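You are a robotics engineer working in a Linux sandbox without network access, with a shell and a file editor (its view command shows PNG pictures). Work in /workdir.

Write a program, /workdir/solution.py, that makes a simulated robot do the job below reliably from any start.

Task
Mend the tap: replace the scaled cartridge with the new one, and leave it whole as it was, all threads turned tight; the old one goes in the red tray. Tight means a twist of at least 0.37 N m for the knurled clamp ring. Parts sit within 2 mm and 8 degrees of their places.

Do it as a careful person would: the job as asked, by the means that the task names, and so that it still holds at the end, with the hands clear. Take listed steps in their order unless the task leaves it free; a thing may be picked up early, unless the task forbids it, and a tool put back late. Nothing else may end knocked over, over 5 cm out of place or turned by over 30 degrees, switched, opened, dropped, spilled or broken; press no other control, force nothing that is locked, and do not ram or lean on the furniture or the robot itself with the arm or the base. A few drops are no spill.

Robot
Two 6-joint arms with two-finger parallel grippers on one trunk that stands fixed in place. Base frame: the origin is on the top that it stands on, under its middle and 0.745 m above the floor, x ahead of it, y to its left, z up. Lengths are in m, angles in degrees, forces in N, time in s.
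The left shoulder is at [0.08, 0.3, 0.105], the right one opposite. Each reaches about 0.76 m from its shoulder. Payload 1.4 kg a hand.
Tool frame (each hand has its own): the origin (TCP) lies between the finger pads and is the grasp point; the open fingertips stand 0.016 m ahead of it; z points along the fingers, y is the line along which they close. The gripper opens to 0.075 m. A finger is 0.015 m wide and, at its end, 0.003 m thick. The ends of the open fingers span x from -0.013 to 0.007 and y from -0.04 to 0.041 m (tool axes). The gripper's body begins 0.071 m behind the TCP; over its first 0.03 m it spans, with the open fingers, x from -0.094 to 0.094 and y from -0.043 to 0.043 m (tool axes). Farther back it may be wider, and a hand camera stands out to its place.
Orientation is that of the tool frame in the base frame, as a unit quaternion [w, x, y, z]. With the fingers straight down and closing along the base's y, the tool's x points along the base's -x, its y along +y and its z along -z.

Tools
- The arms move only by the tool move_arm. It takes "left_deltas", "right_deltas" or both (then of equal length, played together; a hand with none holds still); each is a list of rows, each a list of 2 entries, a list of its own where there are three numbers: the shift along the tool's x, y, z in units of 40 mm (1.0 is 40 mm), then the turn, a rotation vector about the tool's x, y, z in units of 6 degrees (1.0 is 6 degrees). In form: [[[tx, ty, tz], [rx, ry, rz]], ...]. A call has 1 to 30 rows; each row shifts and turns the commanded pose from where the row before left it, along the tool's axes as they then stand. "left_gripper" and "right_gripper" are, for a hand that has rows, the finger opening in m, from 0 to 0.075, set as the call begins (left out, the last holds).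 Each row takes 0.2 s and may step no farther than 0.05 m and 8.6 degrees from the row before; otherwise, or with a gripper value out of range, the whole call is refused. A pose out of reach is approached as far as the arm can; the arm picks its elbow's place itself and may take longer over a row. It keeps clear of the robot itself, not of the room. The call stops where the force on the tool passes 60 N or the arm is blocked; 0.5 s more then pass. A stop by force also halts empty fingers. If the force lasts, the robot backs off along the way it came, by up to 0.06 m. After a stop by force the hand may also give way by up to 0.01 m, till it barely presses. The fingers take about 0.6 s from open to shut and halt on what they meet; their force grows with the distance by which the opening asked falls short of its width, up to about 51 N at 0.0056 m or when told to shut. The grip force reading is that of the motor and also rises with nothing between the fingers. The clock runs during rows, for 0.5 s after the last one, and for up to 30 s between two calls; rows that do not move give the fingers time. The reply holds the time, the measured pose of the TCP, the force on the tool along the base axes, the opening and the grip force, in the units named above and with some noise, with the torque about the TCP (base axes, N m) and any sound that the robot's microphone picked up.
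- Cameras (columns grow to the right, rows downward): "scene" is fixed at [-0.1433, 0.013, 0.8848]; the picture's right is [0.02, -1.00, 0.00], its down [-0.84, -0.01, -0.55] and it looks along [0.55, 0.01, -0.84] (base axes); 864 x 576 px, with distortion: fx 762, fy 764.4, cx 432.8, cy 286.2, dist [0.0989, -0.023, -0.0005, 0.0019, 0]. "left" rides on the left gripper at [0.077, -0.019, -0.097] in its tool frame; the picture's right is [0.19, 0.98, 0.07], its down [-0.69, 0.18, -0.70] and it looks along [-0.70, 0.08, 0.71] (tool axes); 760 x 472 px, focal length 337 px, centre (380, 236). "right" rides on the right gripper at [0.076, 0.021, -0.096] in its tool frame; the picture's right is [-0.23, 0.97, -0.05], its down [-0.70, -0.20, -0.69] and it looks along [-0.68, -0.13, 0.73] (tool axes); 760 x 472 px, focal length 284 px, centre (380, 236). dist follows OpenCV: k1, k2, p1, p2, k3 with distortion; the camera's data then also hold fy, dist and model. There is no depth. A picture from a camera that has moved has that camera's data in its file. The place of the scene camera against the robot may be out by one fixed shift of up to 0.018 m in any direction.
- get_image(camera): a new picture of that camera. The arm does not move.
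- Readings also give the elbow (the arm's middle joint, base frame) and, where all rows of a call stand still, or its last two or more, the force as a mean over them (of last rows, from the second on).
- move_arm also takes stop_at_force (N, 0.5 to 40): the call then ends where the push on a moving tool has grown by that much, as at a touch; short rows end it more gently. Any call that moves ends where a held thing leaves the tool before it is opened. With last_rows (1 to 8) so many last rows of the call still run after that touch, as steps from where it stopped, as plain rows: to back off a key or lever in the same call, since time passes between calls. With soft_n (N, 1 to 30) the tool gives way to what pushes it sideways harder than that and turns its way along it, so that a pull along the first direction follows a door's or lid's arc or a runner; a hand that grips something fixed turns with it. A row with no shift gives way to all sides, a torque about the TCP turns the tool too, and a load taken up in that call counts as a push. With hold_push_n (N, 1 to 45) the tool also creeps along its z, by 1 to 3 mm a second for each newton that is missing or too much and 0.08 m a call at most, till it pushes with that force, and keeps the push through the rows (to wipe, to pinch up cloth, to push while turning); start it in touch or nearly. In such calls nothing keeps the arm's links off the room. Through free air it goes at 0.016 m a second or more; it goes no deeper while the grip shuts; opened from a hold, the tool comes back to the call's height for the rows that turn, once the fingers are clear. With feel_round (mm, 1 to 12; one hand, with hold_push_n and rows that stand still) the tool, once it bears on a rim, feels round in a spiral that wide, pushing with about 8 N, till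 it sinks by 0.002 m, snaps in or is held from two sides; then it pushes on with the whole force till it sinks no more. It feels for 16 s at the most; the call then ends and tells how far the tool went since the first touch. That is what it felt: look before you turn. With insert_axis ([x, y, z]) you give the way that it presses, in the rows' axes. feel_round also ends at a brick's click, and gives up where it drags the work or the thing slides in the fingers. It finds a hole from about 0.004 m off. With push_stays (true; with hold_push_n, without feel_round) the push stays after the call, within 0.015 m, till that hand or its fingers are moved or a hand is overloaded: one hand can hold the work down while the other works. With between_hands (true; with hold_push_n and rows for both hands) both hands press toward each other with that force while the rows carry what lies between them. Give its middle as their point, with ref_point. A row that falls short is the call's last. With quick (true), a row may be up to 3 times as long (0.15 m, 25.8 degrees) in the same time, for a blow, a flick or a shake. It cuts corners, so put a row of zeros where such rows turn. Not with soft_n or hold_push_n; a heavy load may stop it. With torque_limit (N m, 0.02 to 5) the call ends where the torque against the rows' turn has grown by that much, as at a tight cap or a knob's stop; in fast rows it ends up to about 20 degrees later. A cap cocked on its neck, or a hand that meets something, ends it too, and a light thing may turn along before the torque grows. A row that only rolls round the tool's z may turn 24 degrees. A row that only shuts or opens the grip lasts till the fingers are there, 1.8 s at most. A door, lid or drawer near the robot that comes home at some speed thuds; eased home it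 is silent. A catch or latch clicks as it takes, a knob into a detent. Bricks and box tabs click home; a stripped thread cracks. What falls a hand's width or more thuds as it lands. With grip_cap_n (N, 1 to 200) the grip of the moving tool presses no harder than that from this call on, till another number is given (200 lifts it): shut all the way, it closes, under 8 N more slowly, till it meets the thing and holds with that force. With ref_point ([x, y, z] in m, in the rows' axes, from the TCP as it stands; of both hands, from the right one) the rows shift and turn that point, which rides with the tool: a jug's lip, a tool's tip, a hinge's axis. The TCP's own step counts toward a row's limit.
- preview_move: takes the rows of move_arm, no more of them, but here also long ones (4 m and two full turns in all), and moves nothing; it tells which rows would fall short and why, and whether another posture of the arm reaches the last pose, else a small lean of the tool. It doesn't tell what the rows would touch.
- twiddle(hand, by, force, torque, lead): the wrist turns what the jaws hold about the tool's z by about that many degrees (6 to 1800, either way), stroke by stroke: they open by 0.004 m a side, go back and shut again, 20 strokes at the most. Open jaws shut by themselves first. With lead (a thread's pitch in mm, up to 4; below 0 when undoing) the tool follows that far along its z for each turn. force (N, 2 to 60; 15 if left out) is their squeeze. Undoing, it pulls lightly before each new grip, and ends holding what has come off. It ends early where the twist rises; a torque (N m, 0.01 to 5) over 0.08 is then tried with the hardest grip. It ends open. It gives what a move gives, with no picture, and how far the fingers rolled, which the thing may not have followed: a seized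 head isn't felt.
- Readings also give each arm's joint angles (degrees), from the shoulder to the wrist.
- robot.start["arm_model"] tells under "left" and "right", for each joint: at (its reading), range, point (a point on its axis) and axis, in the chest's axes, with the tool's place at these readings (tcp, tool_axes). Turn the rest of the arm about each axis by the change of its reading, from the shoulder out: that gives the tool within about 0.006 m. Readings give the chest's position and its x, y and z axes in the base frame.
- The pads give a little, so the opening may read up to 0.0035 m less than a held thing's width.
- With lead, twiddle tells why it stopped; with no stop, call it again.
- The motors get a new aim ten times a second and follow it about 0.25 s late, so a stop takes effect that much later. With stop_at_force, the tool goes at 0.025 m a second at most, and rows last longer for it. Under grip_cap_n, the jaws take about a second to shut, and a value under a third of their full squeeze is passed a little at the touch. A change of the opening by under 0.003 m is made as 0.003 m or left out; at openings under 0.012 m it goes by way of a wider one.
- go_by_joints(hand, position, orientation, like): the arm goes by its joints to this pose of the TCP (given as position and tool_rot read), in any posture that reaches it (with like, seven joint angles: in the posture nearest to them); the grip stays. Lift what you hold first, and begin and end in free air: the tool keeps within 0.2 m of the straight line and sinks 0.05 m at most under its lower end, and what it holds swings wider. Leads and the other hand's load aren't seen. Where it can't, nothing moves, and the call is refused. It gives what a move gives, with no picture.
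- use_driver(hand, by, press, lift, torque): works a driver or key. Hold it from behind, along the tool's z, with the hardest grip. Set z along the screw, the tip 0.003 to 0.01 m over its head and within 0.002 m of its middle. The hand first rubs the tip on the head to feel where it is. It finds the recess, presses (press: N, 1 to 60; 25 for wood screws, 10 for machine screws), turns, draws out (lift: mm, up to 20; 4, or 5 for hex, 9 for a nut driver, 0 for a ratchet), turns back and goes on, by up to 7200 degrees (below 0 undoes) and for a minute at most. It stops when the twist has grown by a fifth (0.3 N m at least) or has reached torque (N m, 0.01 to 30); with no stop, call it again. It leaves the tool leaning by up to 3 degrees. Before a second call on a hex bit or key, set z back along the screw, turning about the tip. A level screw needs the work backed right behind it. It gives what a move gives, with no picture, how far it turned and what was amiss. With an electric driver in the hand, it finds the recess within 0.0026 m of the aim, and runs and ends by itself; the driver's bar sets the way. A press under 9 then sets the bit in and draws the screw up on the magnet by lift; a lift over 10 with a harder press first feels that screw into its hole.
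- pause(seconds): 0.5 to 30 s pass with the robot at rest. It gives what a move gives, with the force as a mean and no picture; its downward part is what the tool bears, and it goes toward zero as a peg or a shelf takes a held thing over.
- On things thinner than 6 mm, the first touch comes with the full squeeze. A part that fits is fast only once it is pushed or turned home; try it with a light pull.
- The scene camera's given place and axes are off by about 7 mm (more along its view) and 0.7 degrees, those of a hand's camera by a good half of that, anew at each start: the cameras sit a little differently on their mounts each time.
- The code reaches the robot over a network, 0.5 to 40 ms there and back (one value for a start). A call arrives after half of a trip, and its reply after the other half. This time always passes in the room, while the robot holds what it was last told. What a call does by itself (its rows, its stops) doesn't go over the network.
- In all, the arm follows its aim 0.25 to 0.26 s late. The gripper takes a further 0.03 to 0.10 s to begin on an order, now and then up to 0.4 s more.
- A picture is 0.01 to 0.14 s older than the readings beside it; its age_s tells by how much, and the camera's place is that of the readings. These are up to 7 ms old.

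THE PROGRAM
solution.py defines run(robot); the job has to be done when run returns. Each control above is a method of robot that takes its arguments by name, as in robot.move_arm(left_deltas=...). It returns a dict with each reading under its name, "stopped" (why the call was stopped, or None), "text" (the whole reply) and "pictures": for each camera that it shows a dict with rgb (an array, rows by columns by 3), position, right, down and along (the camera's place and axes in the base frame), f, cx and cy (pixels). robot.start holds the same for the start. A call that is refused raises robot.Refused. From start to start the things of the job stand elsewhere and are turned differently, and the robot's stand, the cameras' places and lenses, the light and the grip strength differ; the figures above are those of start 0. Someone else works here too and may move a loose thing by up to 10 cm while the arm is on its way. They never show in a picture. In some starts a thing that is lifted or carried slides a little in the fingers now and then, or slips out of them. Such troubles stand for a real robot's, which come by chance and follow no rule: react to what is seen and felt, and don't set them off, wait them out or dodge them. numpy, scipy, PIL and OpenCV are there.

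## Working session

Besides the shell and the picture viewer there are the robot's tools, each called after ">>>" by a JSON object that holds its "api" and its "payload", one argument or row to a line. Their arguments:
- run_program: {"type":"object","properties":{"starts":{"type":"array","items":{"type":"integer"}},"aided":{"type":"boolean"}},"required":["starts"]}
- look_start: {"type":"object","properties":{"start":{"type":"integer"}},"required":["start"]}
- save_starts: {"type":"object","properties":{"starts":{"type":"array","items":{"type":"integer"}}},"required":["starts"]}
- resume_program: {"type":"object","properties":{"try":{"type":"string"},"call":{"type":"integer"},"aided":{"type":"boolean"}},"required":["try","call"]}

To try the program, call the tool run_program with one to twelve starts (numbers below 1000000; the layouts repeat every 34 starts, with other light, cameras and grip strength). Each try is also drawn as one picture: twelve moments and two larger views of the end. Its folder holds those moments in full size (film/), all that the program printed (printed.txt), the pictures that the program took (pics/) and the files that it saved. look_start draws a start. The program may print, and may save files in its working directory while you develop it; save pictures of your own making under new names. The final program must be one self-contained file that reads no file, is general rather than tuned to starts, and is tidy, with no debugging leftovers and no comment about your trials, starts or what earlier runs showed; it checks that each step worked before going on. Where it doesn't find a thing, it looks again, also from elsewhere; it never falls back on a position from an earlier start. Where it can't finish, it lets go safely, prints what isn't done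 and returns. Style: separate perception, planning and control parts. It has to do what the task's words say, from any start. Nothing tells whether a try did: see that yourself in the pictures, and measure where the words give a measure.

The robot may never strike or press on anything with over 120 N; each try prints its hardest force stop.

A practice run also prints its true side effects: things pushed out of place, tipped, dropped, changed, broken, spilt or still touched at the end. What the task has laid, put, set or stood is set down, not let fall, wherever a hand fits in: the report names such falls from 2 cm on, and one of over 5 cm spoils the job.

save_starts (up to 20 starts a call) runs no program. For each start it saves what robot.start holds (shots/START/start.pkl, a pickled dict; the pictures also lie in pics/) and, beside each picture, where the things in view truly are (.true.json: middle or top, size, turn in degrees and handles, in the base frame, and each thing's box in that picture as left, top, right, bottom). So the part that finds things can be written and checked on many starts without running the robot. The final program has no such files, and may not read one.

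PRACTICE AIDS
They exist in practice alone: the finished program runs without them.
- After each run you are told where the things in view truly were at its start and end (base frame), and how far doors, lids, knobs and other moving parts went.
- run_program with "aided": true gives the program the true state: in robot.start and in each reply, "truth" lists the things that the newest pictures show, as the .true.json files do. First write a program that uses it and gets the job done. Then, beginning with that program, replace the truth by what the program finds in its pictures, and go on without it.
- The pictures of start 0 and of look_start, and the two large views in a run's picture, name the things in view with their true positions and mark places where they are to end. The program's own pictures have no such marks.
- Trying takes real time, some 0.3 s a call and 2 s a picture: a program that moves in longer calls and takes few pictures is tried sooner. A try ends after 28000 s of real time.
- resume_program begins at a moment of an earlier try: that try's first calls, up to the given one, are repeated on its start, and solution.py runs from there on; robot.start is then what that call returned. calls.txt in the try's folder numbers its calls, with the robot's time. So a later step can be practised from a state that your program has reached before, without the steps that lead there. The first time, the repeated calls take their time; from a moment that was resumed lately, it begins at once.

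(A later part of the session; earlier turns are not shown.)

View /workdir/view/a.png

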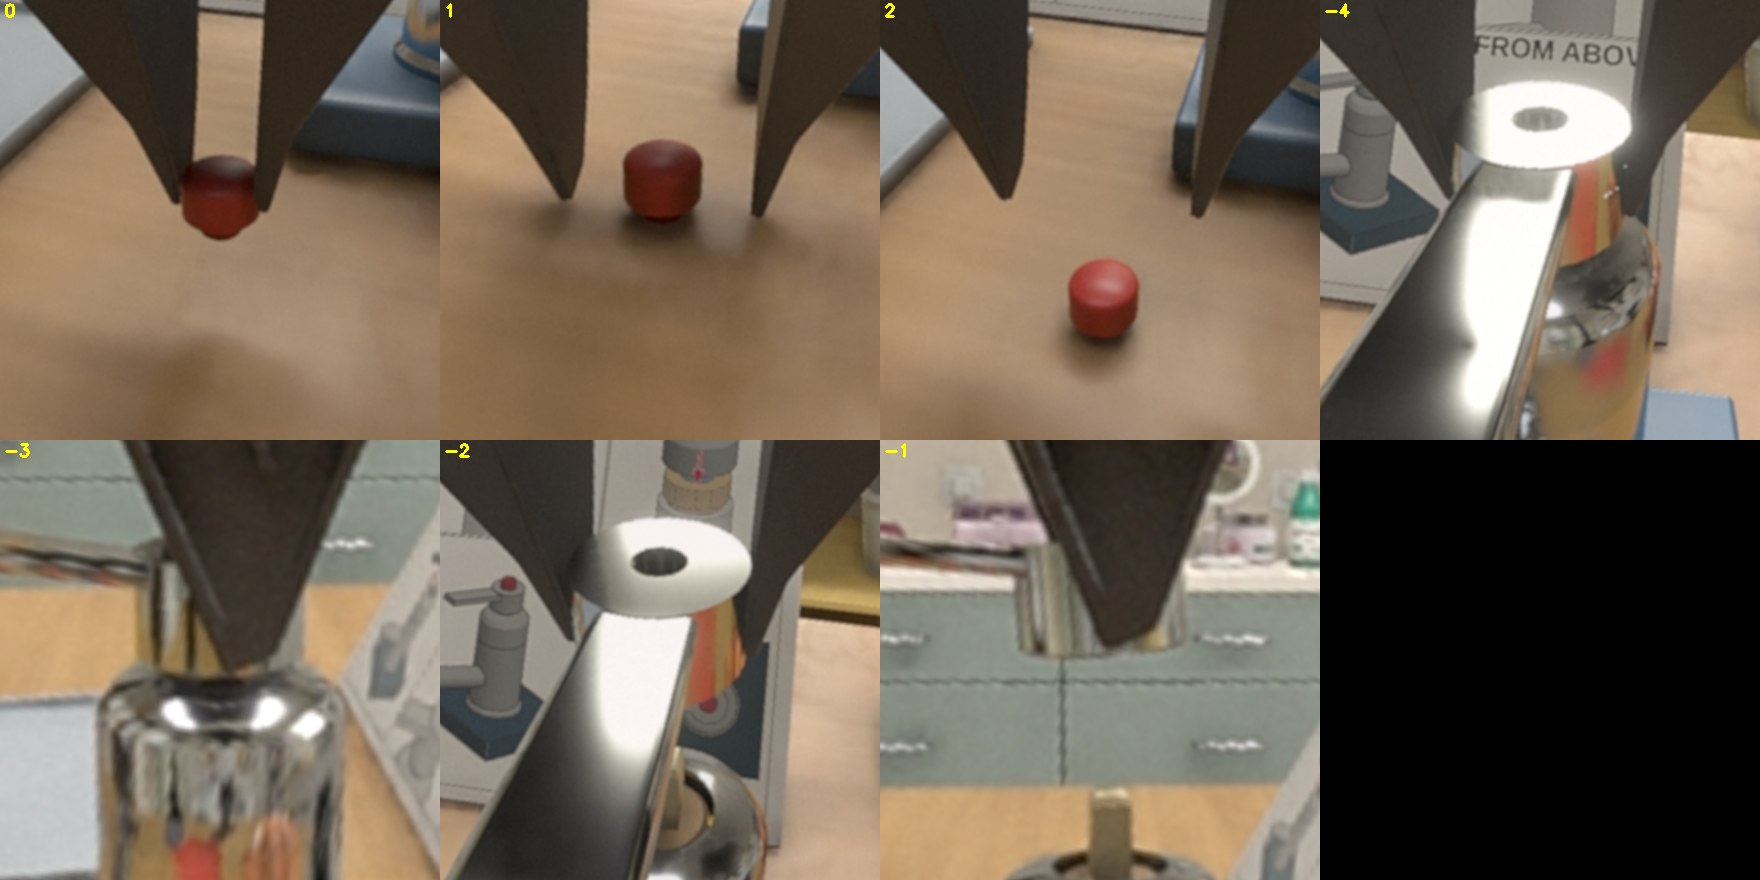

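```bash
cd /workdir && ls -la . src tools runs && cat mk.sh ex0.py ex.py tools/x2.py
```

```text
.:
total 104
drwxr-xr-x  9 agent agent  4096 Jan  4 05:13 .
drwxr-xr-x 22 root  root   4096 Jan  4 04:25 ..
-rw-r--r--  1 agent agent   284 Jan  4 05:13 ex.py
-rw-r--r--  1 agent agent   742 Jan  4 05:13 ex0.py
-rwxr-xr-x  1 agent agent   188 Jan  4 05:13 mk.sh
drwxr-xr-x  2 agent agent  4096 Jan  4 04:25 pics
drwxr-xr-x 12 agent agent  4096 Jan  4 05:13 runs
drwxr-xr-x 42 agent agent  4096 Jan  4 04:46 shots
-rw-r--r--  1 agent agent 50091 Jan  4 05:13 solution.py
drwxr-xr-x  2 agent agent  4096 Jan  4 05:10 src
drwxr-xr-x  3 agent agent  4096 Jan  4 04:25 start0
drwxr-xr-x  2 agent agent  4096 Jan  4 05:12 tools
drwxr-xr-x  2 agent agent  4096 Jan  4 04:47 view

runs:
total 48
drwxr-xr-x 12 agent agent 4096 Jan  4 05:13 .
drwxr-xr-x  9 agent agent 4096 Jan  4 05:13 ..
drwxr-xr-x  4 agent agent 4096 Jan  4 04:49 003_start0
drwxr-xr-x  4 agent agent 4096 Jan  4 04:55 004_start0
drwxr-xr-x  4 agent agent 4096 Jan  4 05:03 005_start1
drwxr-xr-x  4 agent agent 4096 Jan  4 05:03 005_start10
drwxr-xr-x  4 agent agent 4096 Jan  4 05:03 005_start13
drwxr-xr-x  4 agent agent 4096 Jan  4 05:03 005_start3
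drwxr-xr-x  4 agent agent 4096 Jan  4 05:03 005_start4
drwxr-xr-x  4 agent agent 4096 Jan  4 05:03 005_start7
drwxr-xr-x  4 agent agent 4096 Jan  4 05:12 006_start0
drwxr-xr-x  4 agent agent 4096 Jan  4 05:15 007_start0

src:
total 48
drwxr-xr-x 2 agent agent  4096 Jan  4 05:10 .
drwxr-xr-x 9 agent agent  4096 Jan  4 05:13 ..
-rw-r--r-- 1 agent agent  1793 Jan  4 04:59 a_geom.py
-rw-r--r-- 1 agent agent  6363 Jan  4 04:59 b_shapes.py
-rw-r--r-- 1 agent agent 14223 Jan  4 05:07 c_fit.py
-rw-r--r-- 1 agent agent  1920 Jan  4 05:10 d_models.py
-rw-r--r-- 1 agent agent  4673 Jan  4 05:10 e_arm.py

tools:
total 44
drwxr-xr-x 2 agent agent 4096 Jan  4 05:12 .
drwxr-xr-x 9 agent agent 4096 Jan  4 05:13 ..
-rw-r--r-- 1 agent agent  588 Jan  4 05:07 calset.py
-rw-r--r-- 1 agent agent 3449 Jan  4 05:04 dev.py
-rw-r--r-- 1 agent agent 1453 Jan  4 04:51 kin.py
-rw-r--r-- 1 agent agent 1056 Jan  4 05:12 last.py
-rw-r--r-- 1 agent agent  775 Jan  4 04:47 mont.py
-rw-r--r-- 1 agent agent 5767 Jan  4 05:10 x2.py
-rw-r--r-- 1 agent agent 2158 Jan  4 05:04 xlib.py
-rw-r--r-- 1 agent agent  317 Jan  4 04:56 zoom.py
#!/bin/bash
# mk.sh [run dir whose state to resume]
cat src/[a-e]_*.py tools/x2.py ex0.py ex.py > solution.py
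[ -n "$1" ] && cat $1/state.txt >> solution.py && tail -1 $1/calls.txt
exit 0
ALL=BODY+DOME+LEVER+PLUG
def spot(x,px,py,z,tilt=22,da=0):
    return inverse(x.TT)@shift(px,py,x.TT[2,3]+z*MM)@ori(np.degrees(np.arctan2(py-0.3,px-0.06))+da,tilt)
def put(x,L,px,py,z,w,top=215):
    L.go(spot(x,px,py,top)); L.go(spot(x,px,py,z+25)); L.pic()
    L.go(spot(x,px,py,z+4),step=0.006,still=1)
    for k in range(4): L.rel(z=-3,still=1,tag='down')
    L.rel(z=4,still=1); L.grip(w); L.pic(); L.rel(z=45,step=0.01); L.pic(); L.go(spot(x,px,py,top))
def onto(x,L,az,z,w,solids,d=-1.6):
    L.go(at(az,-50,210),grip=w); L.look(solids)
    L.go(at(az,d,z+35),still=1); L.look(solids)
    L.go(at(az,d,z+10),step=0.008,still=1); L.look(solids)
    L.go(at(az,d,z),step=0.004,still=1); L.fine(at(az,d,z),n=2); L.look(solids); x.R.pic()
def steps(x,L,R):
    az=x.az(L)
    L.rel(z=15); put(x,L,0.26,0.19,181.3-158,0.04); x.truth('plug')
    onto(x,L,90,158,0.06,BODY+DOME+LEVER); L.grip(0.0); L.pic(); R.pic()
    for k in range(12): L.rel(z=4,still=1,tag='pull')
    L.pic(); R.pic(); x.truth('lever','basin','scaled')

import pickle,time
LOG=[]
np.set_printoptions(precision=1,suppress=True,linewidth=200)
def say(*a): print(*a,file=open('say.txt','a'))
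def q2T(p,q): return pose(p,Rotation.from_quat([q[1],q[2],q[3],q[0]]).as_matrix())
def mm(T):
    s=as_six(T); return np.r_[s[:3]*1000,s[3:]/DEG]
DOWN=pose(matrix=np.diag([-1.,1,-1]))
def ori(az,tilt): return turn(z=az*DEG)@turn(y=-tilt*DEG)@DOWN
STILL=[[0,0,0],[0,0,0]]
class XArm:
    def __init__(s,x,h):
        s.x=x; s.h=h; s.chain=Chain(x.r.start,h); s.cal=Calibration(s.chain); s.aim=s.read; s.q0=s.q; s.mount=None
    @property
    def read(s): return q2T(s.x.last[s.h+'_position'],s.x.last[s.h+'_tool_rot'])
    @property
    def q(s): return np.array(s.x.last[s.h+'_joint angles'])[s.chain.used]*DEG
    @property
    def w(s): return s.x.last[s.h+'_gripper_width']
    @property
    def tool(s): return s.cal.tool(s.q,s.read)
    @property
    def intap(s): return inverse(s.cal.tap)@s.tool
    def toread(s,T):
        q=s.chain.solve(T,s.q+s.cal.offsets)
        if s.chain.margin(q-s.cal.offsets)<2*DEG: say('LIMIT',(q-s.cal.offsets)/DEG)
        return s.chain.forward(q-s.cal.offsets)@inverse(s.chain.forward(s.q))@s.read
    def rows(s,T,step,ang):
        d=as_six(inverse(s.aim)@T); n=int(max(1,np.ceil(np.linalg.norm(d[:3])/step),np.ceil(np.linalg.norm(d[3:])/DEG/ang)))
        P=[blend(s.aim,T,i/n) for i in range(n+1)]
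        D=[as_six(inverse(a)@b) for a,b in zip(P,P[1:])]
        return [[(d[:3]/0.04).tolist(),(d[3:]/DEG/6).tolist()] for d in D]
    def took(s,r,tag=''):
        s.x.last=s.x.rec('move',r); s.cal.moved(s.q-s.q0); s.q0=s.q; h=s.h
        extra=[l for l in r['text'].split('\n') if not l.startswith(('left_','right_','clock','chest','left joints','right joints','truth'))]
        T=s.intap; e=s.read[:3,3]-s.aim[:3,3]
        say(f'#{s.x.n}',tag,h[0],'t',r['clock'],'p',T[:3,3]*1000,'err',e*1000,'rot',rotation_vector(s.read@inverse(s.aim))/DEG,'F',r[h+'_wrist_force'],'T',r[h+'_wrist_torque'],'w',r[h+'_gripper_width'],r[h+'_finger_force'],*([r['stopped']] if r['stopped'] else []),*extra)
        return r
    def cmd(s,T,grip=None,step=0.04,ang=7,still=0,tag='',**kw):
        rows=s.rows(T,step,ang)+[STILL]*still; s.aim=T
        while rows:
            a={s.h+'_deltas':rows[:30]}; rows=rows[30:]
            if grip is not None: a[s.h+'_gripper']=grip
            r=s.took(s.x.r.move_arm(**a,**kw),tag)
        return r
    def go(s,T,**kw): return s.cmd(s.toread(s.cal.tap@T),**kw)
    def rel(s,x=0,y=0,z=0,**kw):
        a=s.toread(s.tool); b=s.toread(pose(s.cal.tap[:3,:3]@[x*MM,y*MM,z*MM])@s.tool)
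        return s.cmd(s.aim@inverse(a)@b,**kw)
    def spin(s,deg,step=5,**kw):
        a=s.toread(s.tool); b=s.toread(s.cal.tap@turn(z=deg*DEG)@s.intap)
        return s.cmd(s.aim@inverse(a)@b,ang=step,**kw)
    def grip(s,w,**kw): return s.cmd(s.aim,grip=w,still=3,**kw)
    def fine(s,T,n=4,tol=0.4):
        for k in range(n):
            want=s.toread(s.cal.tap@T); e=as_six(inverse(s.read)@want)
            if np.linalg.norm(e[:3])<tol*MM: break
            s.cmd(s.aim@nudge(e*0.7),still=1,tag='fine')
    def pic(s,tag='pic'):
        r=s.x.rec(tag,s.x.r.get_image(camera=s.h)); P=Picture(r['pictures'][s.h])
        if s.mount is None:
            M=inverse(P.given)@s.read; hs=hand_solids(s.w,1.0)
            f=best_fit(lambda l:[(P,[(x,nudge(l)@M) for x in hs])],[2.5*MM,2.5*MM,4*MM]+[0.3*DEG]*3); s.mount=nudge(f.numbers)@M
        r['cam_from_tap']=LOG[-1][1]['cam_from_tap']=s.mount@inverse(s.intap); LOG[-1][1]['mount']=s.mount
        return P
    def look(s,solids,tag='look'):
        P=s.pic(tag); now,J=s.cal.tap_in_tool(s.q,s.read); C=J@s.cal.covariance@J.T+np.diag([0.1*MM]*3+[0.05*DEG]*3)**2
        hs=[(x,s.mount) for x in hand_solids(s.w)]
        before=s.intap
        f=best_fit(lambda l:[(P,[(x,s.mount@now@nudge(l)) for x in solids]+hs)],C)
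        if f.support>0.25: s.cal.update(J,C,f.numbers,f.covariance)
        LOG[-1][1]['cam_from_tap']=s.mount@inverse(s.intap)
        say(f'#{s.x.n} look',s.h,'sup %.2f n %d'%(f.support,f.count),'change',mm(inverse(before)@s.intap),'p',s.intap[:3,3]*1000)
        return P
class X:
    def __init__(s,robot):
        s.r=robot; s.last=robot.start; s.n=-1; s.rec('start',robot.start)
        s.L=XArm(s,'left'); s.R=XArm(s,'right')
    def rec(s,tag,r):
        s.n+=1; LOG.append((tag,dict(r))); return r
    def truth(s,*names):
        r=s.rec('scene',s.r.get_image(camera='scene')); T=inverse(s.TT)
        say('truth',*[f"{t['name']} {apply(T,t['centre'])*1000} yaw {t['yaw']-heading(s.TT)/DEG:.0f} tilt {t['tilt']} {t['size']};" for t in r['truth'] if 'yaw' in t and 'centre' in t and any(n in t['name'] for n in names)])
    def settruth(s):
        T={t['name']:t for t in s.r.start['truth']}; b=T['spare basin mixer']; p=T['lever plug']['centre']
        s.TT=pose((p[0],p[1],b['foot_top_z'][0]),rotation((0,0,b['yaw']*DEG)))
        for a in (s.L,s.R): a.cal.put_tap(s.TT,[1*MM]*3+[0.5*DEG])
    def az(s,a):
        d=apply(inverse(s.TT),a.chain.foot); return np.arctan2(-d[1],-d[0])/DEG
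    def state(s):
        return dict(n=s.n,TT=s.TT,arms=[(a.cal.state.tolist(),a.cal.covariance.tolist(),a.aim.tolist(),a.mount.tolist()) for a in (s.L,s.R)])
    def restore(s,d):
        s.TT=np.array(d['TT']); s.n=d['n']
        for a,v in zip((s.L,s.R),d['arms']): a.cal.state,a.cal.covariance,a.aim,a.mount=map(np.array,v)
    def save(s):
        pickle.dump(LOG,open('log.pkl','wb')); d=s.state(); d['TT']=d['TT'].tolist(); open('state.txt','w').write('STATE='+repr(d)+'\n')
def at(az,d,z,tilt=22,side=0):
    return turn(z=az*DEG)@shift(d*MM,side*MM,z*MM)@ori(0,tilt)
def run(robot):
    x=X(robot)
    if 'STATE' in globals(): x.restore(STATE)
    try: steps(x,x.L,x.R)
    finally: x.save()
```

```bash
cd /workdir && cat src/a_geom.py src/b_shapes.py src/d_models.py
```

```text
import cv2
import numpy as np
from scipy import ndimage
from scipy.spatial.transform import Rotation

MM = 0.001
DEG = np.pi / 180
UP = np.array([0.0, 0.0, 1.0])


# ======================================================================================
# Geometry: a pose is a 4 x 4 matrix, in metres and radians
# ======================================================================================

def rotation(vector):
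    return cv2.Rodrigues(np.asarray(vector, float))[0]


def rotation_vector(matrix):
    return Rotation.from_matrix(matrix[:3, :3]).as_rotvec()


def pose(position=(0, 0, 0), matrix=None):
    result = np.eye(4)
    result[:3, 3] = position
    if matrix is not None:
        result[:3, :3] = matrix
    return result


def shift(x=0.0, y=0.0, z=0.0):
    return pose((x, y, z))


def turn(x=0.0, y=0.0, z=0.0):
    return pose(matrix=rotation((x, y, z)))


def nudge(six):
    """The pose made of a shift (first three numbers) and a rotation vector (last three)."""
    return pose(six[:3], rotation(six[3:6]))


def as_six(T):
    return np.r_[T[:3, 3], rotation_vector(T)]


def inverse(T):
    return pose(-T[:3, :3].T @ T[:3, 3], T[:3, :3].T)


def apply(T, points):
    return np.asarray(points, float) @ T[:3, :3].T + T[:3, 3]


def unit(v):
    return v / (np.linalg.norm(v, axis=-1, keepdims=True) + 1e-12)


def wrap(angle, period=2 * np.pi):
    return (angle + period / 2) % period - period / 2


def heading(T):
    return np.arctan2(T[1, 0] - T[0, 1], T[0, 0] + T[1, 1])


def lean_of(T):
    return np.arccos(np.clip(T[2, 2], -1, 1))


def blend(A, B, share):
    """The pose that share of the way from A to B."""
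    step = rotation_vector(inverse(A) @ B)
    return pose(A[:3, 3] + share * (B[:3, 3] - A[:3, 3]), A[:3, :3] @ rotation(share * step))


# ======================================================================================
# Shapes: solids that tell their edges as seen from an eye, and what lies inside them
# ======================================================================================

class Solid:
    """Edges come as rows of: point (3), tangent (3), outward normal (3), faces turned to the eye (1)."""

    def __init__(self, frame, colour, weight):
        self.frame = np.eye(4) if frame is None else frame
        self.colour = colour
        self.weight = weight

    @staticmethod
    def crease(points, tangents, first, second, eye, sharp):
        facing = (((eye - points) * first).sum(1) > 0) * 1 + (((eye - points) * second).sum(1) > 0)
        if not sharp:
            facing = facing % 2
        return np.c_[points, tangents, unit(first + second), facing]


class Lathe(Solid):
    """A body of revolution about z. The profile (radius, height in mm) runs counter-clockwise."""
    CELL = 0.25 * MM

    def __init__(self, profile, frame=None, colour=None, weight=1.0, counts=None):
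        super().__init__(frame, colour, weight)
        self.profile = np.array(profile, float) * MM
        self.sides = np.roll(self.profile, -1, 0) - self.profile
        self.normals = unit(self.sides[:, ::-1] * [1, -1])
        self.counts = counts or (np.ceil(self.profile[:, 0] / (0.3 * MM)).astype(int),
                                 np.round(np.abs(self.sides[:, 1]) / (1.6 * MM)).astype(int))
        self.low, self.high = self.profile[:, 1].min(), self.profile[:, 1].max()
        self.centre = np.array([0, 0, (self.low + self.high) / 2])
        self.radius = np.hypot(self.profile[:, 0].max(), (self.high - self.low) / 2)
        self.section = None

    def edges(self, eye):
        rows = []
        bearing, distance = np.arctan2(eye[1], eye[0]), np.hypot(eye[0], eye[1])
        for i, (r, z) in enumerate(self.profile):
            before, after = self.normals[i - 1], self.normals[i]
            if self.counts[0][i]:
                angle = (np.arange(self.counts[0][i]) + 0.5) * 2 * np.pi / self.counts[0][i]
                out = np.c_[np.cos(angle), np.sin(angle), 0 * angle]
                rows.append(self.crease(out * r + UP * z, np.cross(UP, out), out * before[0] + UP * before[1],
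                                        out * after[0] + UP * after[1], eye, before @ after < 0.75))
            count = self.counts[1][i]
            if count and after[0] > 0.05:
                cosine = (r - after[1] * (eye[2] - z) / after[0]) / max(distance, 1e-6)
                along = self.profile[i] + np.outer((np.arange(count) + 0.5) / count, self.sides[i])
                for side in (-1, 1):
                    angle = bearing + side * np.arccos(np.clip(cosine, -1, 1))
                    out = np.array([np.cos(angle), np.sin(angle), 0])
                    rest = np.r_[unit(out * self.sides[i, 0] + UP * self.sides[i, 1]),
                                 out * after[0] + UP * after[1], abs(cosine) < 1]
                    rows.append(np.c_[along[:, :1] * out + along[:, 1:] * UP, np.tile(rest, (count, 1))])
        return np.vstack(rows)

    def contains(self, points):
        if self.section is None:
            corners = (self.profile - [0, self.low]) / self.CELL + [0, 2]
            corners[self.profile[:, 0] == 0, 0] = -4
            size = corners.max(0).astype(int) + 4
            image = np.zeros((size[1], size[0]), np.uint8)
            cv2.fillPoly(image, [np.round(corners * 16).astype(np.int32)], 1, shift=4)
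            self.section = cv2.erode(image, np.ones((3, 3), np.uint8)) > 0
        rows, columns = self.section.shape
        column = np.minimum(np.hypot(points[..., 0], points[..., 1]) / self.CELL + 0.5, columns - 1)
        row = np.clip((points[..., 2] - self.low) / self.CELL + 2.5, 0, rows - 1)
        return self.section[row.astype(int), column.astype(int)]


class Loft(Solid):
    """A body of rectangular sections along z, each (z, x from, x to, y from, y to) in mm."""

    def __init__(self, sections, frame=None, colour=None, weight=1.0, counts=None, spacing=2.0):
        super().__init__(frame, colour, weight)
        self.sections = np.array(sections, float) * MM
        corners = np.array([[(x0, y0, z), (x1, y0, z), (x1, y1, z), (x0, y1, z)]
                            for z, x0, x1, y0, y1 in self.sections])
        across = np.roll(corners, -1, 1) - corners
        rise = corners[1:] - corners[:-1]
        walls = unit(np.cross(across[:-1], rise))
        self.lines = [(corners[k, i], rise[k, i], walls[k, i - 1], walls[k, i])
                      for k in range(len(rise)) for i in range(4)]
        self.lines += [(corners[k, i], across[k, i], walls[k, i], cap)
                       for k, cap in ((0, -UP), (-1, UP)) for i in range(4)]
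        self.counts = counts or [max(2, int(np.linalg.norm(line[1]) / (spacing * MM))) for line in self.lines]
        self.centre = corners.mean((0, 1))
        self.radius = np.linalg.norm(corners - self.centre, axis=2).max()
        share = np.concatenate([(np.arange(n) + 0.7) / (n + 0.4) for n in self.counts])[:, None]
        start, step, self.first, self.second = np.repeat(np.array(self.lines), self.counts, 0).transpose(1, 0, 2)
        self.points, self.tangents = start + share * step, unit(step)

    def edges(self, eye):
        return self.crease(self.points, self.tangents, self.first, self.second, eye, True)

    def contains(self, points):
        z, margin = points[..., 2], 0.15 * MM
        x0, x1, y0, y1 = (np.interp(z, self.sections[:, 0], self.sections[:, k]) for k in range(1, 5))
        return ((z > self.sections[0, 0] + margin) & (z < self.sections[-1, 0] - margin)
                & (points[..., 0] > x0 + margin) & (points[..., 0] < x1 - margin)
                & (points[..., 1] > y0 + margin) & (points[..., 1] < y1 - margin))


def box(x, y, z, **options):
    return Loft([(z[0], *x, *y), (z[1], *x, *y)], **options)


def rod(start, end, radius, **options):
    """A cylinder between two points (mm)."""
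    start, step = np.array(start, float), np.array(end, float) - start
    length = np.linalg.norm(step)
    axis = np.cross(UP, step)
    frame = pose(start * MM, rotation(unit(axis) * np.arccos(step[2] / length)))
    return Lathe([(0, 0), (radius, 0), (radius, length), (0, length)], frame, **options)


# ======================================================================================
# Models of the hand and of the tap's parts (mm)
# ======================================================================================

FINGER = [(-40, -53.0, 7.1, 2.45, 18.7), (-13.1, -28.7, 7.1, 0.85, 7.5),
          (0.5, -16.6, 7.1, 0.05, 5.05), (13.95, -3.8, 6.95, -0.05, 2.8)]
FINGER_ROOT = [(-75, -60, 14, 2, 36), (-40, -54, 8, 2, 20)]


def hand_solids(opening, weight=0.0):
    """The fingers and the gripper's body in the tool frame."""
    half = opening / MM / 2
    counts = [14] * 4 + [10] * 4 + [8] * 4 + [0] * 4 + [3] * 4
    margin = 0.0 if weight else 0.7
    solids = [box((-45, 30), (-70, 70), (-110, -66), weight=0)]
    for side in (-1, 1):
        def sections(table):
            return [(z + margin, x0 - margin, x1 + margin, *sorted((side * (half + y0), side * (half + y1 + margin))))
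                    for z, x0, x1, y0, y1 in table]
        solids += [Loft(sections(FINGER), colour="dark", weight=weight, counts=counts),
                   Loft(sections(FINGER_ROOT), weight=0)]
    return solids


def limbs_only(solid):
    solid.counts[0][:] = 0
    return solid


PLATE = box((-65, 65), (-55, 55), (-0.5, 20.4), colour="blue", spacing=2.5)
BODY = [PLATE,
        Lathe([(0, 20.4), (30.8, 20.4), (30.8, 22), (28.1, 25), (28.1, 104), (0, 104)]),
        limbs_only(rod((0, -20, 57.6), (0, -106, 79.1), 10.2)),
        limbs_only(rod((0, -106, 79.1), (0, -118.5, 77.6), 10.2)),
        rod((0, -106, 79), (0, -106, 56), 9, weight=0)]
DOME = [Lathe([(0, 104), (28.1, 104), (28.1, 126.9), (25.2, 131.6), (18, 135), (0, 135)])]
LEVER = [Lathe([(0, 140.3), (19.05, 140.3), (19.05, 163.9), (0, 163.9)]),
         Loft([(17, -8.9, 8.9, 157.5, 162.4), (85.8, -8.9, 8.9, 168.2, 173.0)], turn(x=90 * DEG))]
PLUG = [Lathe([(0, 163.9), (8.8, 163.9), (8.8, 173.2), (5.3, 175.2), (0, 175.2)], colour="red")]
```

```bash
cd /workdir && cat src/c_fit.py src/e_arm.py
```

```text
# ======================================================================================
# Perception, part 1: pictures, and fitting solids to their edges
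# ======================================================================================

class Picture:
    """One picture with its lens and the camera's pose as the robot gives it."""

    def __init__(self, data):
        self.rgb = np.asarray(data["rgb"]).astype(np.float32)
        self.height, self.width = self.rgb.shape[:2]
        self.focal = np.array([data["f"], data.get("fy", data["f"])], float)
        self.centre = np.array([data["cx"], data["cy"]], float) - 0.5
        axes = Rotation.from_matrix(np.array([data["right"], data["down"], data["along"]], float).T)
        self.given = pose(data["position"], axes.as_matrix())
        if data.get("dist") is not None and np.any(data["dist"]):
            lens = np.array([[self.focal[0], 0, self.centre[0]], [0, self.focal[1], self.centre[1]], [0, 0, 1]])
            self.rgb = cv2.undistort(self.rgb, lens, np.array(data["dist"], float))
        self.smooth = cv2.GaussianBlur(self.rgb, (0, 0), 0.6)
        self.fields = {}

    def project(self, points):
        return points[..., :2] / np.maximum(points[..., 2:], 1e-3) * self.focal + self.centre

    def rays(self, pixels):
        flat = (np.asarray(pixels, float) - self.centre) / self.focal
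        return unit(np.concatenate([flat, np.ones_like(flat[..., :1])], -1))

    def shows(self, pixels, margin=2):
        return ((pixels >= margin) & (pixels < [self.width - 1 - margin, self.height - 1 - margin])).all(-1)

    def sample(self, pixels, image=None):
        grid = np.asarray(pixels, np.float32)
        flat = grid.reshape(-1, grid.shape[-2] if grid.ndim > 2 else 1, 2)
        image = self.smooth if image is None else image
        values = cv2.remap(image, flat, None, cv2.INTER_LINEAR, borderMode=cv2.BORDER_REPLICATE)
        return values.reshape(grid.shape[:-1] + image.shape[2:])

    def field(self, colour, blur):
        """Blurred edge directions: of a colour's rise, or without a colour of any edge, as a doubled angle."""
        if (colour, blur) not in self.fields:
            image = tint(self.smooth, colour).astype(np.float32) if colour else self.smooth
            dx, dy = (cv2.Sobel(image, cv2.CV_32F, *order, scale=0.125) for order in ((1, 0), (0, 1)))
            if colour:
                field = np.dstack([dx, dy]) / np.sqrt(dx ** 2 + dy ** 2 + 0.06 ** 2)[..., None]
            else:
                xx, yy, xy = (dx * dx).sum(2), (dy * dy).sum(2), (dx * dy).sum(2)
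                field = np.dstack([xx - yy, 2 * xy]) / (xx + yy + (3 + 0.05 * image.mean(2)) ** 2)[..., None]
            self.fields[colour, blur] = cv2.GaussianBlur(field.astype(np.float32), (0, 0), blur)
        return self.fields[colour, blur]


def tint(rgb, colour):
    """How strongly pixels lean to a colour; only differences between neighbours matter."""
    red, green, blue = np.moveaxis(np.log(np.maximum(rgb, 0) + 12.0), -1, 0)
    if colour == "blue":
        return blue - red
    if colour == "red":
        return red - green
    if colour == "brass":
        return (red + green) / 2 - blue
    return -(red + green + blue) / 3


def hidden(points, solids):
    """Which points (camera frame) lie behind any of the solids, given as (solid, pose in the camera frame)."""
    result = np.zeros(len(points), bool)
    distance = np.linalg.norm(points, axis=1)
    rays = points / distance[:, None]
    for solid, T in solids:
        T = T @ solid.frame
        centre = apply(T, solid.centre)
        middle = rays @ centre
        half = np.sqrt(np.maximum(solid.radius ** 2 - (centre @ centre - middle ** 2), 0))
        near, far = np.maximum(middle - half, 0.005), np.minimum(middle + half, distance - 0.6 * MM)
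        chosen = np.flatnonzero((far > near) & ~result)
        if len(chosen):
            steps = np.linspace(0, 1, int(np.clip(solid.radius / (0.9 * MM), 16, 56))) ** 1.4
            depth = far[chosen, None] - steps * (far - near)[chosen, None]
            result[chosen] = solid.contains(apply(inverse(T), rays[chosen, None] * depth[..., None])).any(1)
    return result


def edge_rows(solids):
    """The edges of all solids that have a weight, in the camera frame."""
    rows = []
    for solid, T in solids:
        if solid.weight > 0:
            T = T @ solid.frame
            own = solid.edges(inverse(T)[:3, 3])
            R = T[:3, :3].T
            rows.append(np.c_[own[:, :3] @ R + T[:3, 3], own[:, 3:6] @ R, own[:, 6:9] @ R, own[:, 9]])
    return rows


class Outline:
    """The visible edge points of posed solids in one picture, with the picture's edges near each."""
    CANDIDATES = 3

    def __init__(self, picture, solids):
        self.picture = picture
        rows = edge_rows(solids)
        drawn = [solid for solid, _ in solids if solid.weight > 0]
        owner = np.repeat(np.arange(len(drawn)), [len(r) for r in rows])
        rows = np.vstack(rows)
        pixels = picture.project(rows[:, :3])
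        along = picture.project(rows[:, :3] + 0.1 * MM * rows[:, 3:6]) - pixels
        keep = np.flatnonzero((rows[:, 9] > 0) & (rows[:, 2] > 0.02) & picture.shows(pixels, 3))
        keep = keep[~hidden(rows[keep, :3], solids)]
        self.index, self.drawn, self.owner = keep, drawn, owner[keep]
        self.points, self.pixels, self.along = rows[keep, :3], pixels[keep], unit(along[keep])
        normal = self.along[:, ::-1] * [1, -1]
        outward = picture.project(self.points + 0.1 * MM * rows[keep, 6:9]) - self.pixels
        self.normal = normal * np.where((outward * normal).sum(1) < 0, -1, 1)[:, None]
        self.rim = rows[keep, 9] == 1
        self.weight = np.array([solid.weight for solid in drawn])[self.owner]

    def strength(self, reach):
        """Edge strength (0 to 1) and raw contrast along each point's normal, in steps of half a pixel."""
        offsets = np.arange(-2 * int(reach) - 5, 2 * int(reach) + 6) * 0.5
        line = self.pixels[:, None] + offsets[:, None] * self.normal[:, None]
        strips = [self.picture.sample(line + k * self.along[:, None]) for k in (-1.3, 0, 1.3)]
        profile = sum(strips) / 3
        contrast = np.linalg.norm(profile[:, 5:-3] - profile[:, 3:-5], axis=2)
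        sideways = np.linalg.norm(strips[2] - strips[0], axis=2)[:, 4:-4] / 2.6
        level = profile.mean(2)[:, 4:-4]
        strength = contrast ** 2 / (contrast ** 2 + (3.0 + 0.05 * level) ** 2 + 6 * sideways ** 2)
        for k, solid in enumerate(self.drawn):
            rows = np.flatnonzero((self.owner == k) & self.rim)
            if solid.colour and len(rows):
                own = tint(profile[rows], solid.colour)
                strength[rows] *= np.clip(0.15 + (own[:, :-8] - own[:, 8:]) / 0.25, 0.05, 1.6)
        return offsets[4:-4], strength * self.picture.shows(line[:, 4:-4], 1), contrast

    def search(self, reach):
        offsets, strength, contrast = self.strength(reach)
        left, middle, right = contrast[:, :-2], contrast[:, 1:-1], contrast[:, 2:]
        nearby = ndimage.maximum_filter1d(contrast, 11, axis=1)[:, 1:-1]
        score = np.where((middle >= left) & (middle > right), strength[:, 1:-1] * middle / (nearby + 1e-6), 0)
        fine = offsets[1:-1] + 0.25 * np.clip((left - right) / np.minimum(left - 2 * middle + right, -1e-6), -1, 1)
        best = np.argsort(-score * np.exp(-0.5 * (fine / (reach + 1)) ** 2), axis=1)[:, :self.CANDIDATES]
        self.found, self.score = np.take_along_axis(fine, best, 1), np.take_along_axis(score, best, 1)

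    def offsets(self, solids):
        """How far each point has moved along its normal when the solids are posed anew."""
        moved = np.vstack(edge_rows(solids))[self.index, :3]
        return ((self.picture.project(moved) - self.pixels) * self.normal).sum(1)

    def rough_score(self, pixels, chosen, blur):
        """How well each set of places (sets, chosen points, 2) lies on edges that run the right way."""
        nx, ny = self.normal[chosen].T
        weight = self.weight[chosen] * self.picture.shows(pixels)
        field = self.picture.sample(pixels, self.picture.field(None, blur))
        score = field[..., 0] * (nx ** 2 - ny ** 2) + field[..., 1] * 2 * nx * ny
        colours = np.array([solid.colour or "" for solid in self.drawn])[self.owner[chosen]]
        for colour in set(colours) - {""}:
            rows = np.flatnonzero((colours == colour) & self.rim[chosen])
            if len(rows):
                field = self.picture.sample(pixels[:, rows], self.picture.field(colour, blur))
                score[:, rows] = 0.4 * score[:, rows] - 1.2 * (field[..., 0] * nx[rows] + field[..., 1] * ny[rows])
        return (score * weight).sum(1)


class Fit:
    """Finds the numbers for which posed solids best meet the edges in pictures.

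    scene(numbers) gives a list of (picture, [(solid, pose in the camera frame), ...]). The numbers start at
    zero, and spread is their prior standard deviation (a vector) or covariance (a matrix).
    """
    SHARED = 5.0  # neighbouring edge points share their errors, so this many count as one

    def __init__(self, scene, spread, reaches=(8, 4, 2), start=None):
        spread = np.asarray(spread, float)
        prior = np.diag(spread ** 2) if spread.ndim == 1 else spread
        self.scene, self.prior = scene, np.linalg.inv(prior)
        self.numbers = np.zeros(len(prior)) if start is None else np.array(start, float)
        self.steps = np.minimum(np.sqrt(np.diag(prior)) * 0.01, 1e-4)
        self.covariance, self.support, self.count, self.total = prior, 0.0, 0, 0.0
        for reach in reaches:
            self.refine(reach)

    def refine(self, reach):
        self.outlines = [Outline(picture, solids) for picture, solids in self.scene(self.numbers)]
        used = [k for k, outline in enumerate(self.outlines) if len(outline.index)]
        self.count = sum(len(outline.index) for outline in self.outlines)
        if self.count < 8:
            self.support = self.total = 0.0
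            return
        slopes = []
        for step in np.diag(self.steps):
            views = self.scene(self.numbers + step)
            slopes.append(np.concatenate([self.outlines[k].offsets(views[k][1]) for k in used]) / step.sum())
        slopes = np.array(slopes).T
        for k in used:
            self.outlines[k].search(reach)
        found, score, weight = (np.concatenate([getattr(self.outlines[k], name) for k in used])
                                for name in ("found", "score", "weight"))
        change = np.zeros(len(self.numbers))
        for sigma in np.geomspace(0.6 * reach, max(0.2 * reach, 0.55), 8):
            misses = found - (slopes @ change)[:, None]
            match = score * np.exp(-0.5 * (misses / sigma) ** 2)
            share = match / (match.sum(1, keepdims=True) + 0.2)
            trust = weight / (self.SHARED * (0.7 * sigma) ** 2)
            information = slopes.T @ (slopes * (trust * share.sum(1))[:, None]) + self.prior
            pull = slopes.T @ (trust * (share * misses).sum(1)) - self.prior @ (self.numbers + change)
            change += np.linalg.solve(information, pull)
        self.numbers = self.numbers + change
        self.covariance = np.linalg.inv(information)
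        self.agreement = np.minimum((score * np.exp(-0.5 * (misses / 0.8) ** 2)).max(1), 1)
        self.total = float(self.agreement @ weight)
        self.support = self.total / weight.sum()


def rough_guesses(scene, spread, start=None, keep=4, draws=2500):
    """A few different guesses for the numbers of a scene, best first, from a random search over the prior."""
    spread = np.asarray(spread, float)
    root = np.diag(spread) if spread.ndim == 1 else np.linalg.cholesky(spread)
    start = np.zeros(len(root)) if start is None else np.asarray(start, float)
    moved = [scene(start + 0.02 * column) for column in root.T]
    views = []
    for k, (picture, solids) in enumerate(scene(start)):
        outline = Outline(picture, solids)
        chosen = np.arange(len(outline.index))[::len(outline.index) // 260 + 1]
        if len(chosen):
            places = [picture.project(np.vstack(edge_rows(view[k][1]))[outline.index[chosen], :3]) for view in moved]
            views.append((outline, chosen, (np.array(places) - outline.pixels[chosen]) / 0.02))
    if not views:
        return [start]

    def scores(trials, blur):
        total = sum(outline.rough_score(outline.pixels[chosen] + np.tensordot(trials, slopes, 1), chosen, blur)
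                    for outline, chosen, slopes in views)
        return total * np.exp(-0.012 * (trials ** 2).sum(1))

    flat = np.hstack([slopes.reshape(len(root), -1) for _, _, slopes in views])
    metric = 2 * flat @ flat.T / flat.shape[1]

    def distinct(trials, values, count, apart):
        picked = []
        while len(picked) < count and values.max() > -np.inf:
            picked.append(trials[np.argmax(values)])
            gaps = trials - picked[-1]
            values = np.where(((gaps @ metric) * gaps).sum(1) < apart ** 2, -np.inf, values)
        return np.array(picked)

    random = np.random.default_rng(0)
    trials = random.normal(size=(draws, len(root))) * random.uniform(0.4, 1.5, (draws, 1))
    best = distinct(trials, scores(trials, 3.0), 3 * keep, 5.0)
    for blur, size in ((3.0, 3.0), (3.0, 2.0), (1.5, 1.5), (1.5, 1.0), (1.5, 0.7)):
        local = np.linalg.cholesky(np.linalg.inv(metric / size ** 2 + 4 * np.eye(len(root))))
        trials = best[:, None] + random.normal(size=(60, len(root))) @ local.T * np.linspace(0, 1, 60)[:, None] ** 0.3
        values = scores(trials.reshape(-1, len(root)), blur).reshape(len(best), -1)
        best, values = trials[np.arange(len(best)), values.argmax(1)], values.max(1)
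    return [start + root @ guess for guess in distinct(best, values, keep, 2.0)]


def best_fit(scene, spread, keep=3, start=None):
    """The best of the fits that begin at the rough guesses."""
    fits = [Fit(scene, spread, (4, 2), guess) for guess in rough_guesses(scene, spread, start, keep)]
    fit = max(fits, key=lambda f: f.total * np.exp(-0.008 * f.numbers @ f.prior @ f.numbers))
    fit.refine(2)
    return fit


# ======================================================================================
# Kinematics and calibration of one arm
# ======================================================================================

class Chain:
    """The six joints of an arm, from the model that the robot gives."""

    def __init__(self, start, side):
        model = start["arm_model"][side]
        self.used = [k for k, (low, high) in enumerate(model["range"]) if high > low]
        chest = pose(start["chest position"], np.array(start["chest axes"], float).T)
        self.home = np.array(model["at"])[self.used] * DEG
        self.limits = np.array(model["range"])[self.used] * DEG
        self.points = apply(chest, np.array(model["point"])[self.used])
        self.axes = unit(np.array(model["axis"])[self.used] @ chest[:3, :3].T)
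        self.tool = chest @ pose(model["tcp"], Rotation.from_matrix(np.array(model["tool_axes"]).T).as_matrix())
        self.foot = self.points[0] * [1, 1, 0]

    def links(self, joints):
        frames = [np.eye(4)]
        for point, axis, angle in zip(self.points, self.axes, joints - self.home):
            R = rotation(axis * angle)
            frames.append(frames[-1] @ pose(point - R @ point, R))
        return frames

    def forward(self, joints):
        return self.links(joints)[-1] @ self.tool

    def solve(self, target, joints):
        """The joint angles near the given ones that bring the tool to the target, or None."""
        for _ in range(40):
            frames = self.links(joints)
            tool = frames[-1] @ self.tool
            error = np.r_[target[:3, 3] - tool[:3, 3], rotation_vector(target @ inverse(tool))]
            if np.abs(error).max() < 2e-5:
                return joints
            axes = np.array([F[:3, :3] @ axis for F, axis in zip(frames, self.axes)])
            arms = np.array([tool[:3, 3] - apply(F, point) for F, point in zip(frames, self.points)])
            slopes = np.c_[np.cross(axes, arms), axes].T
            step = np.linalg.solve(slopes.T @ slopes + 1e-6 * np.eye(6), slopes.T @ error)
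            joints = joints + step * min(1, 0.35 / np.abs(step).max())
        return None

    def margin(self, joints):
        """How far the nearest joint is from its end."""
        if joints is None:
            return -np.pi
        return min((joints - self.limits[:, 0]).min(), (self.limits[:, 1] - joints).min())


class Calibration:
    """A Kalman filter for where a hand truly is against the tap.

    Its state: the joints' steady offsets (6), their play, which changes as they move (6), and the tap's
    place and heading (4). The frame in which these hold is called the world here.
    """
    OFFSET, PLAY = 1.8 * DEG, 0.3 * DEG

    def __init__(self, chain):
        self.chain = chain
        self.state = np.zeros(16)
        self.covariance = np.diag(np.r_[[self.OFFSET] * 6, [self.PLAY] * 6, np.ones(4)] ** 2)

    @property
    def offsets(self):
        return self.state[:6] + self.state[6:12]

    @property
    def tap(self):
        return pose(self.state[12:15]) @ turn(z=self.state[15])

    def put_tap(self, tap, spread):
        self.state[12:] = *tap[:3, 3], heading(tap)
        self.covariance[12:] = self.covariance[:, 12:] = 0
        self.covariance[12:, 12:] = np.diag(np.square(spread))

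    def moved(self, travel):
        """Lets the play be forgotten as the joints move."""
        keep = np.ones(16)
        keep[6:12] = np.exp(-0.03 - np.abs(travel) / (25 * DEG) - np.abs(travel).max() / (80 * DEG))
        self.state *= keep
        self.covariance = self.covariance * np.outer(keep, keep) + np.diag((1 - keep ** 2) * self.PLAY ** 2)

    def tool(self, joints, read, state=None):
        state = self.state if state is None else state
        return self.chain.forward(joints + state[:6] + state[6:12]) @ inverse(self.chain.forward(joints)) @ read

    def tap_in_tool(self, joints, read):
        """The tap's pose in the tool frame, and its slopes (a nudge in the tap's own frame) by the state."""
        def seen(state):
            return inverse(self.tool(joints, read, state)) @ pose(state[12:15]) @ turn(z=state[15])
        now = seen(self.state)
        slopes = np.array([as_six(inverse(now) @ seen(self.state + step)) / 1e-5 for step in 1e-5 * np.eye(16)]).T
        return now, slopes

    def update(self, slopes, prior, mean, covariance):
        """Takes in a fit of the tap's nudge that started from the given prior."""
        gain = self.covariance @ slopes.T @ np.linalg.inv(prior)
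        self.state = self.state + gain @ mean
        self.covariance = self.covariance - gain @ (prior - covariance) @ gain.T
```

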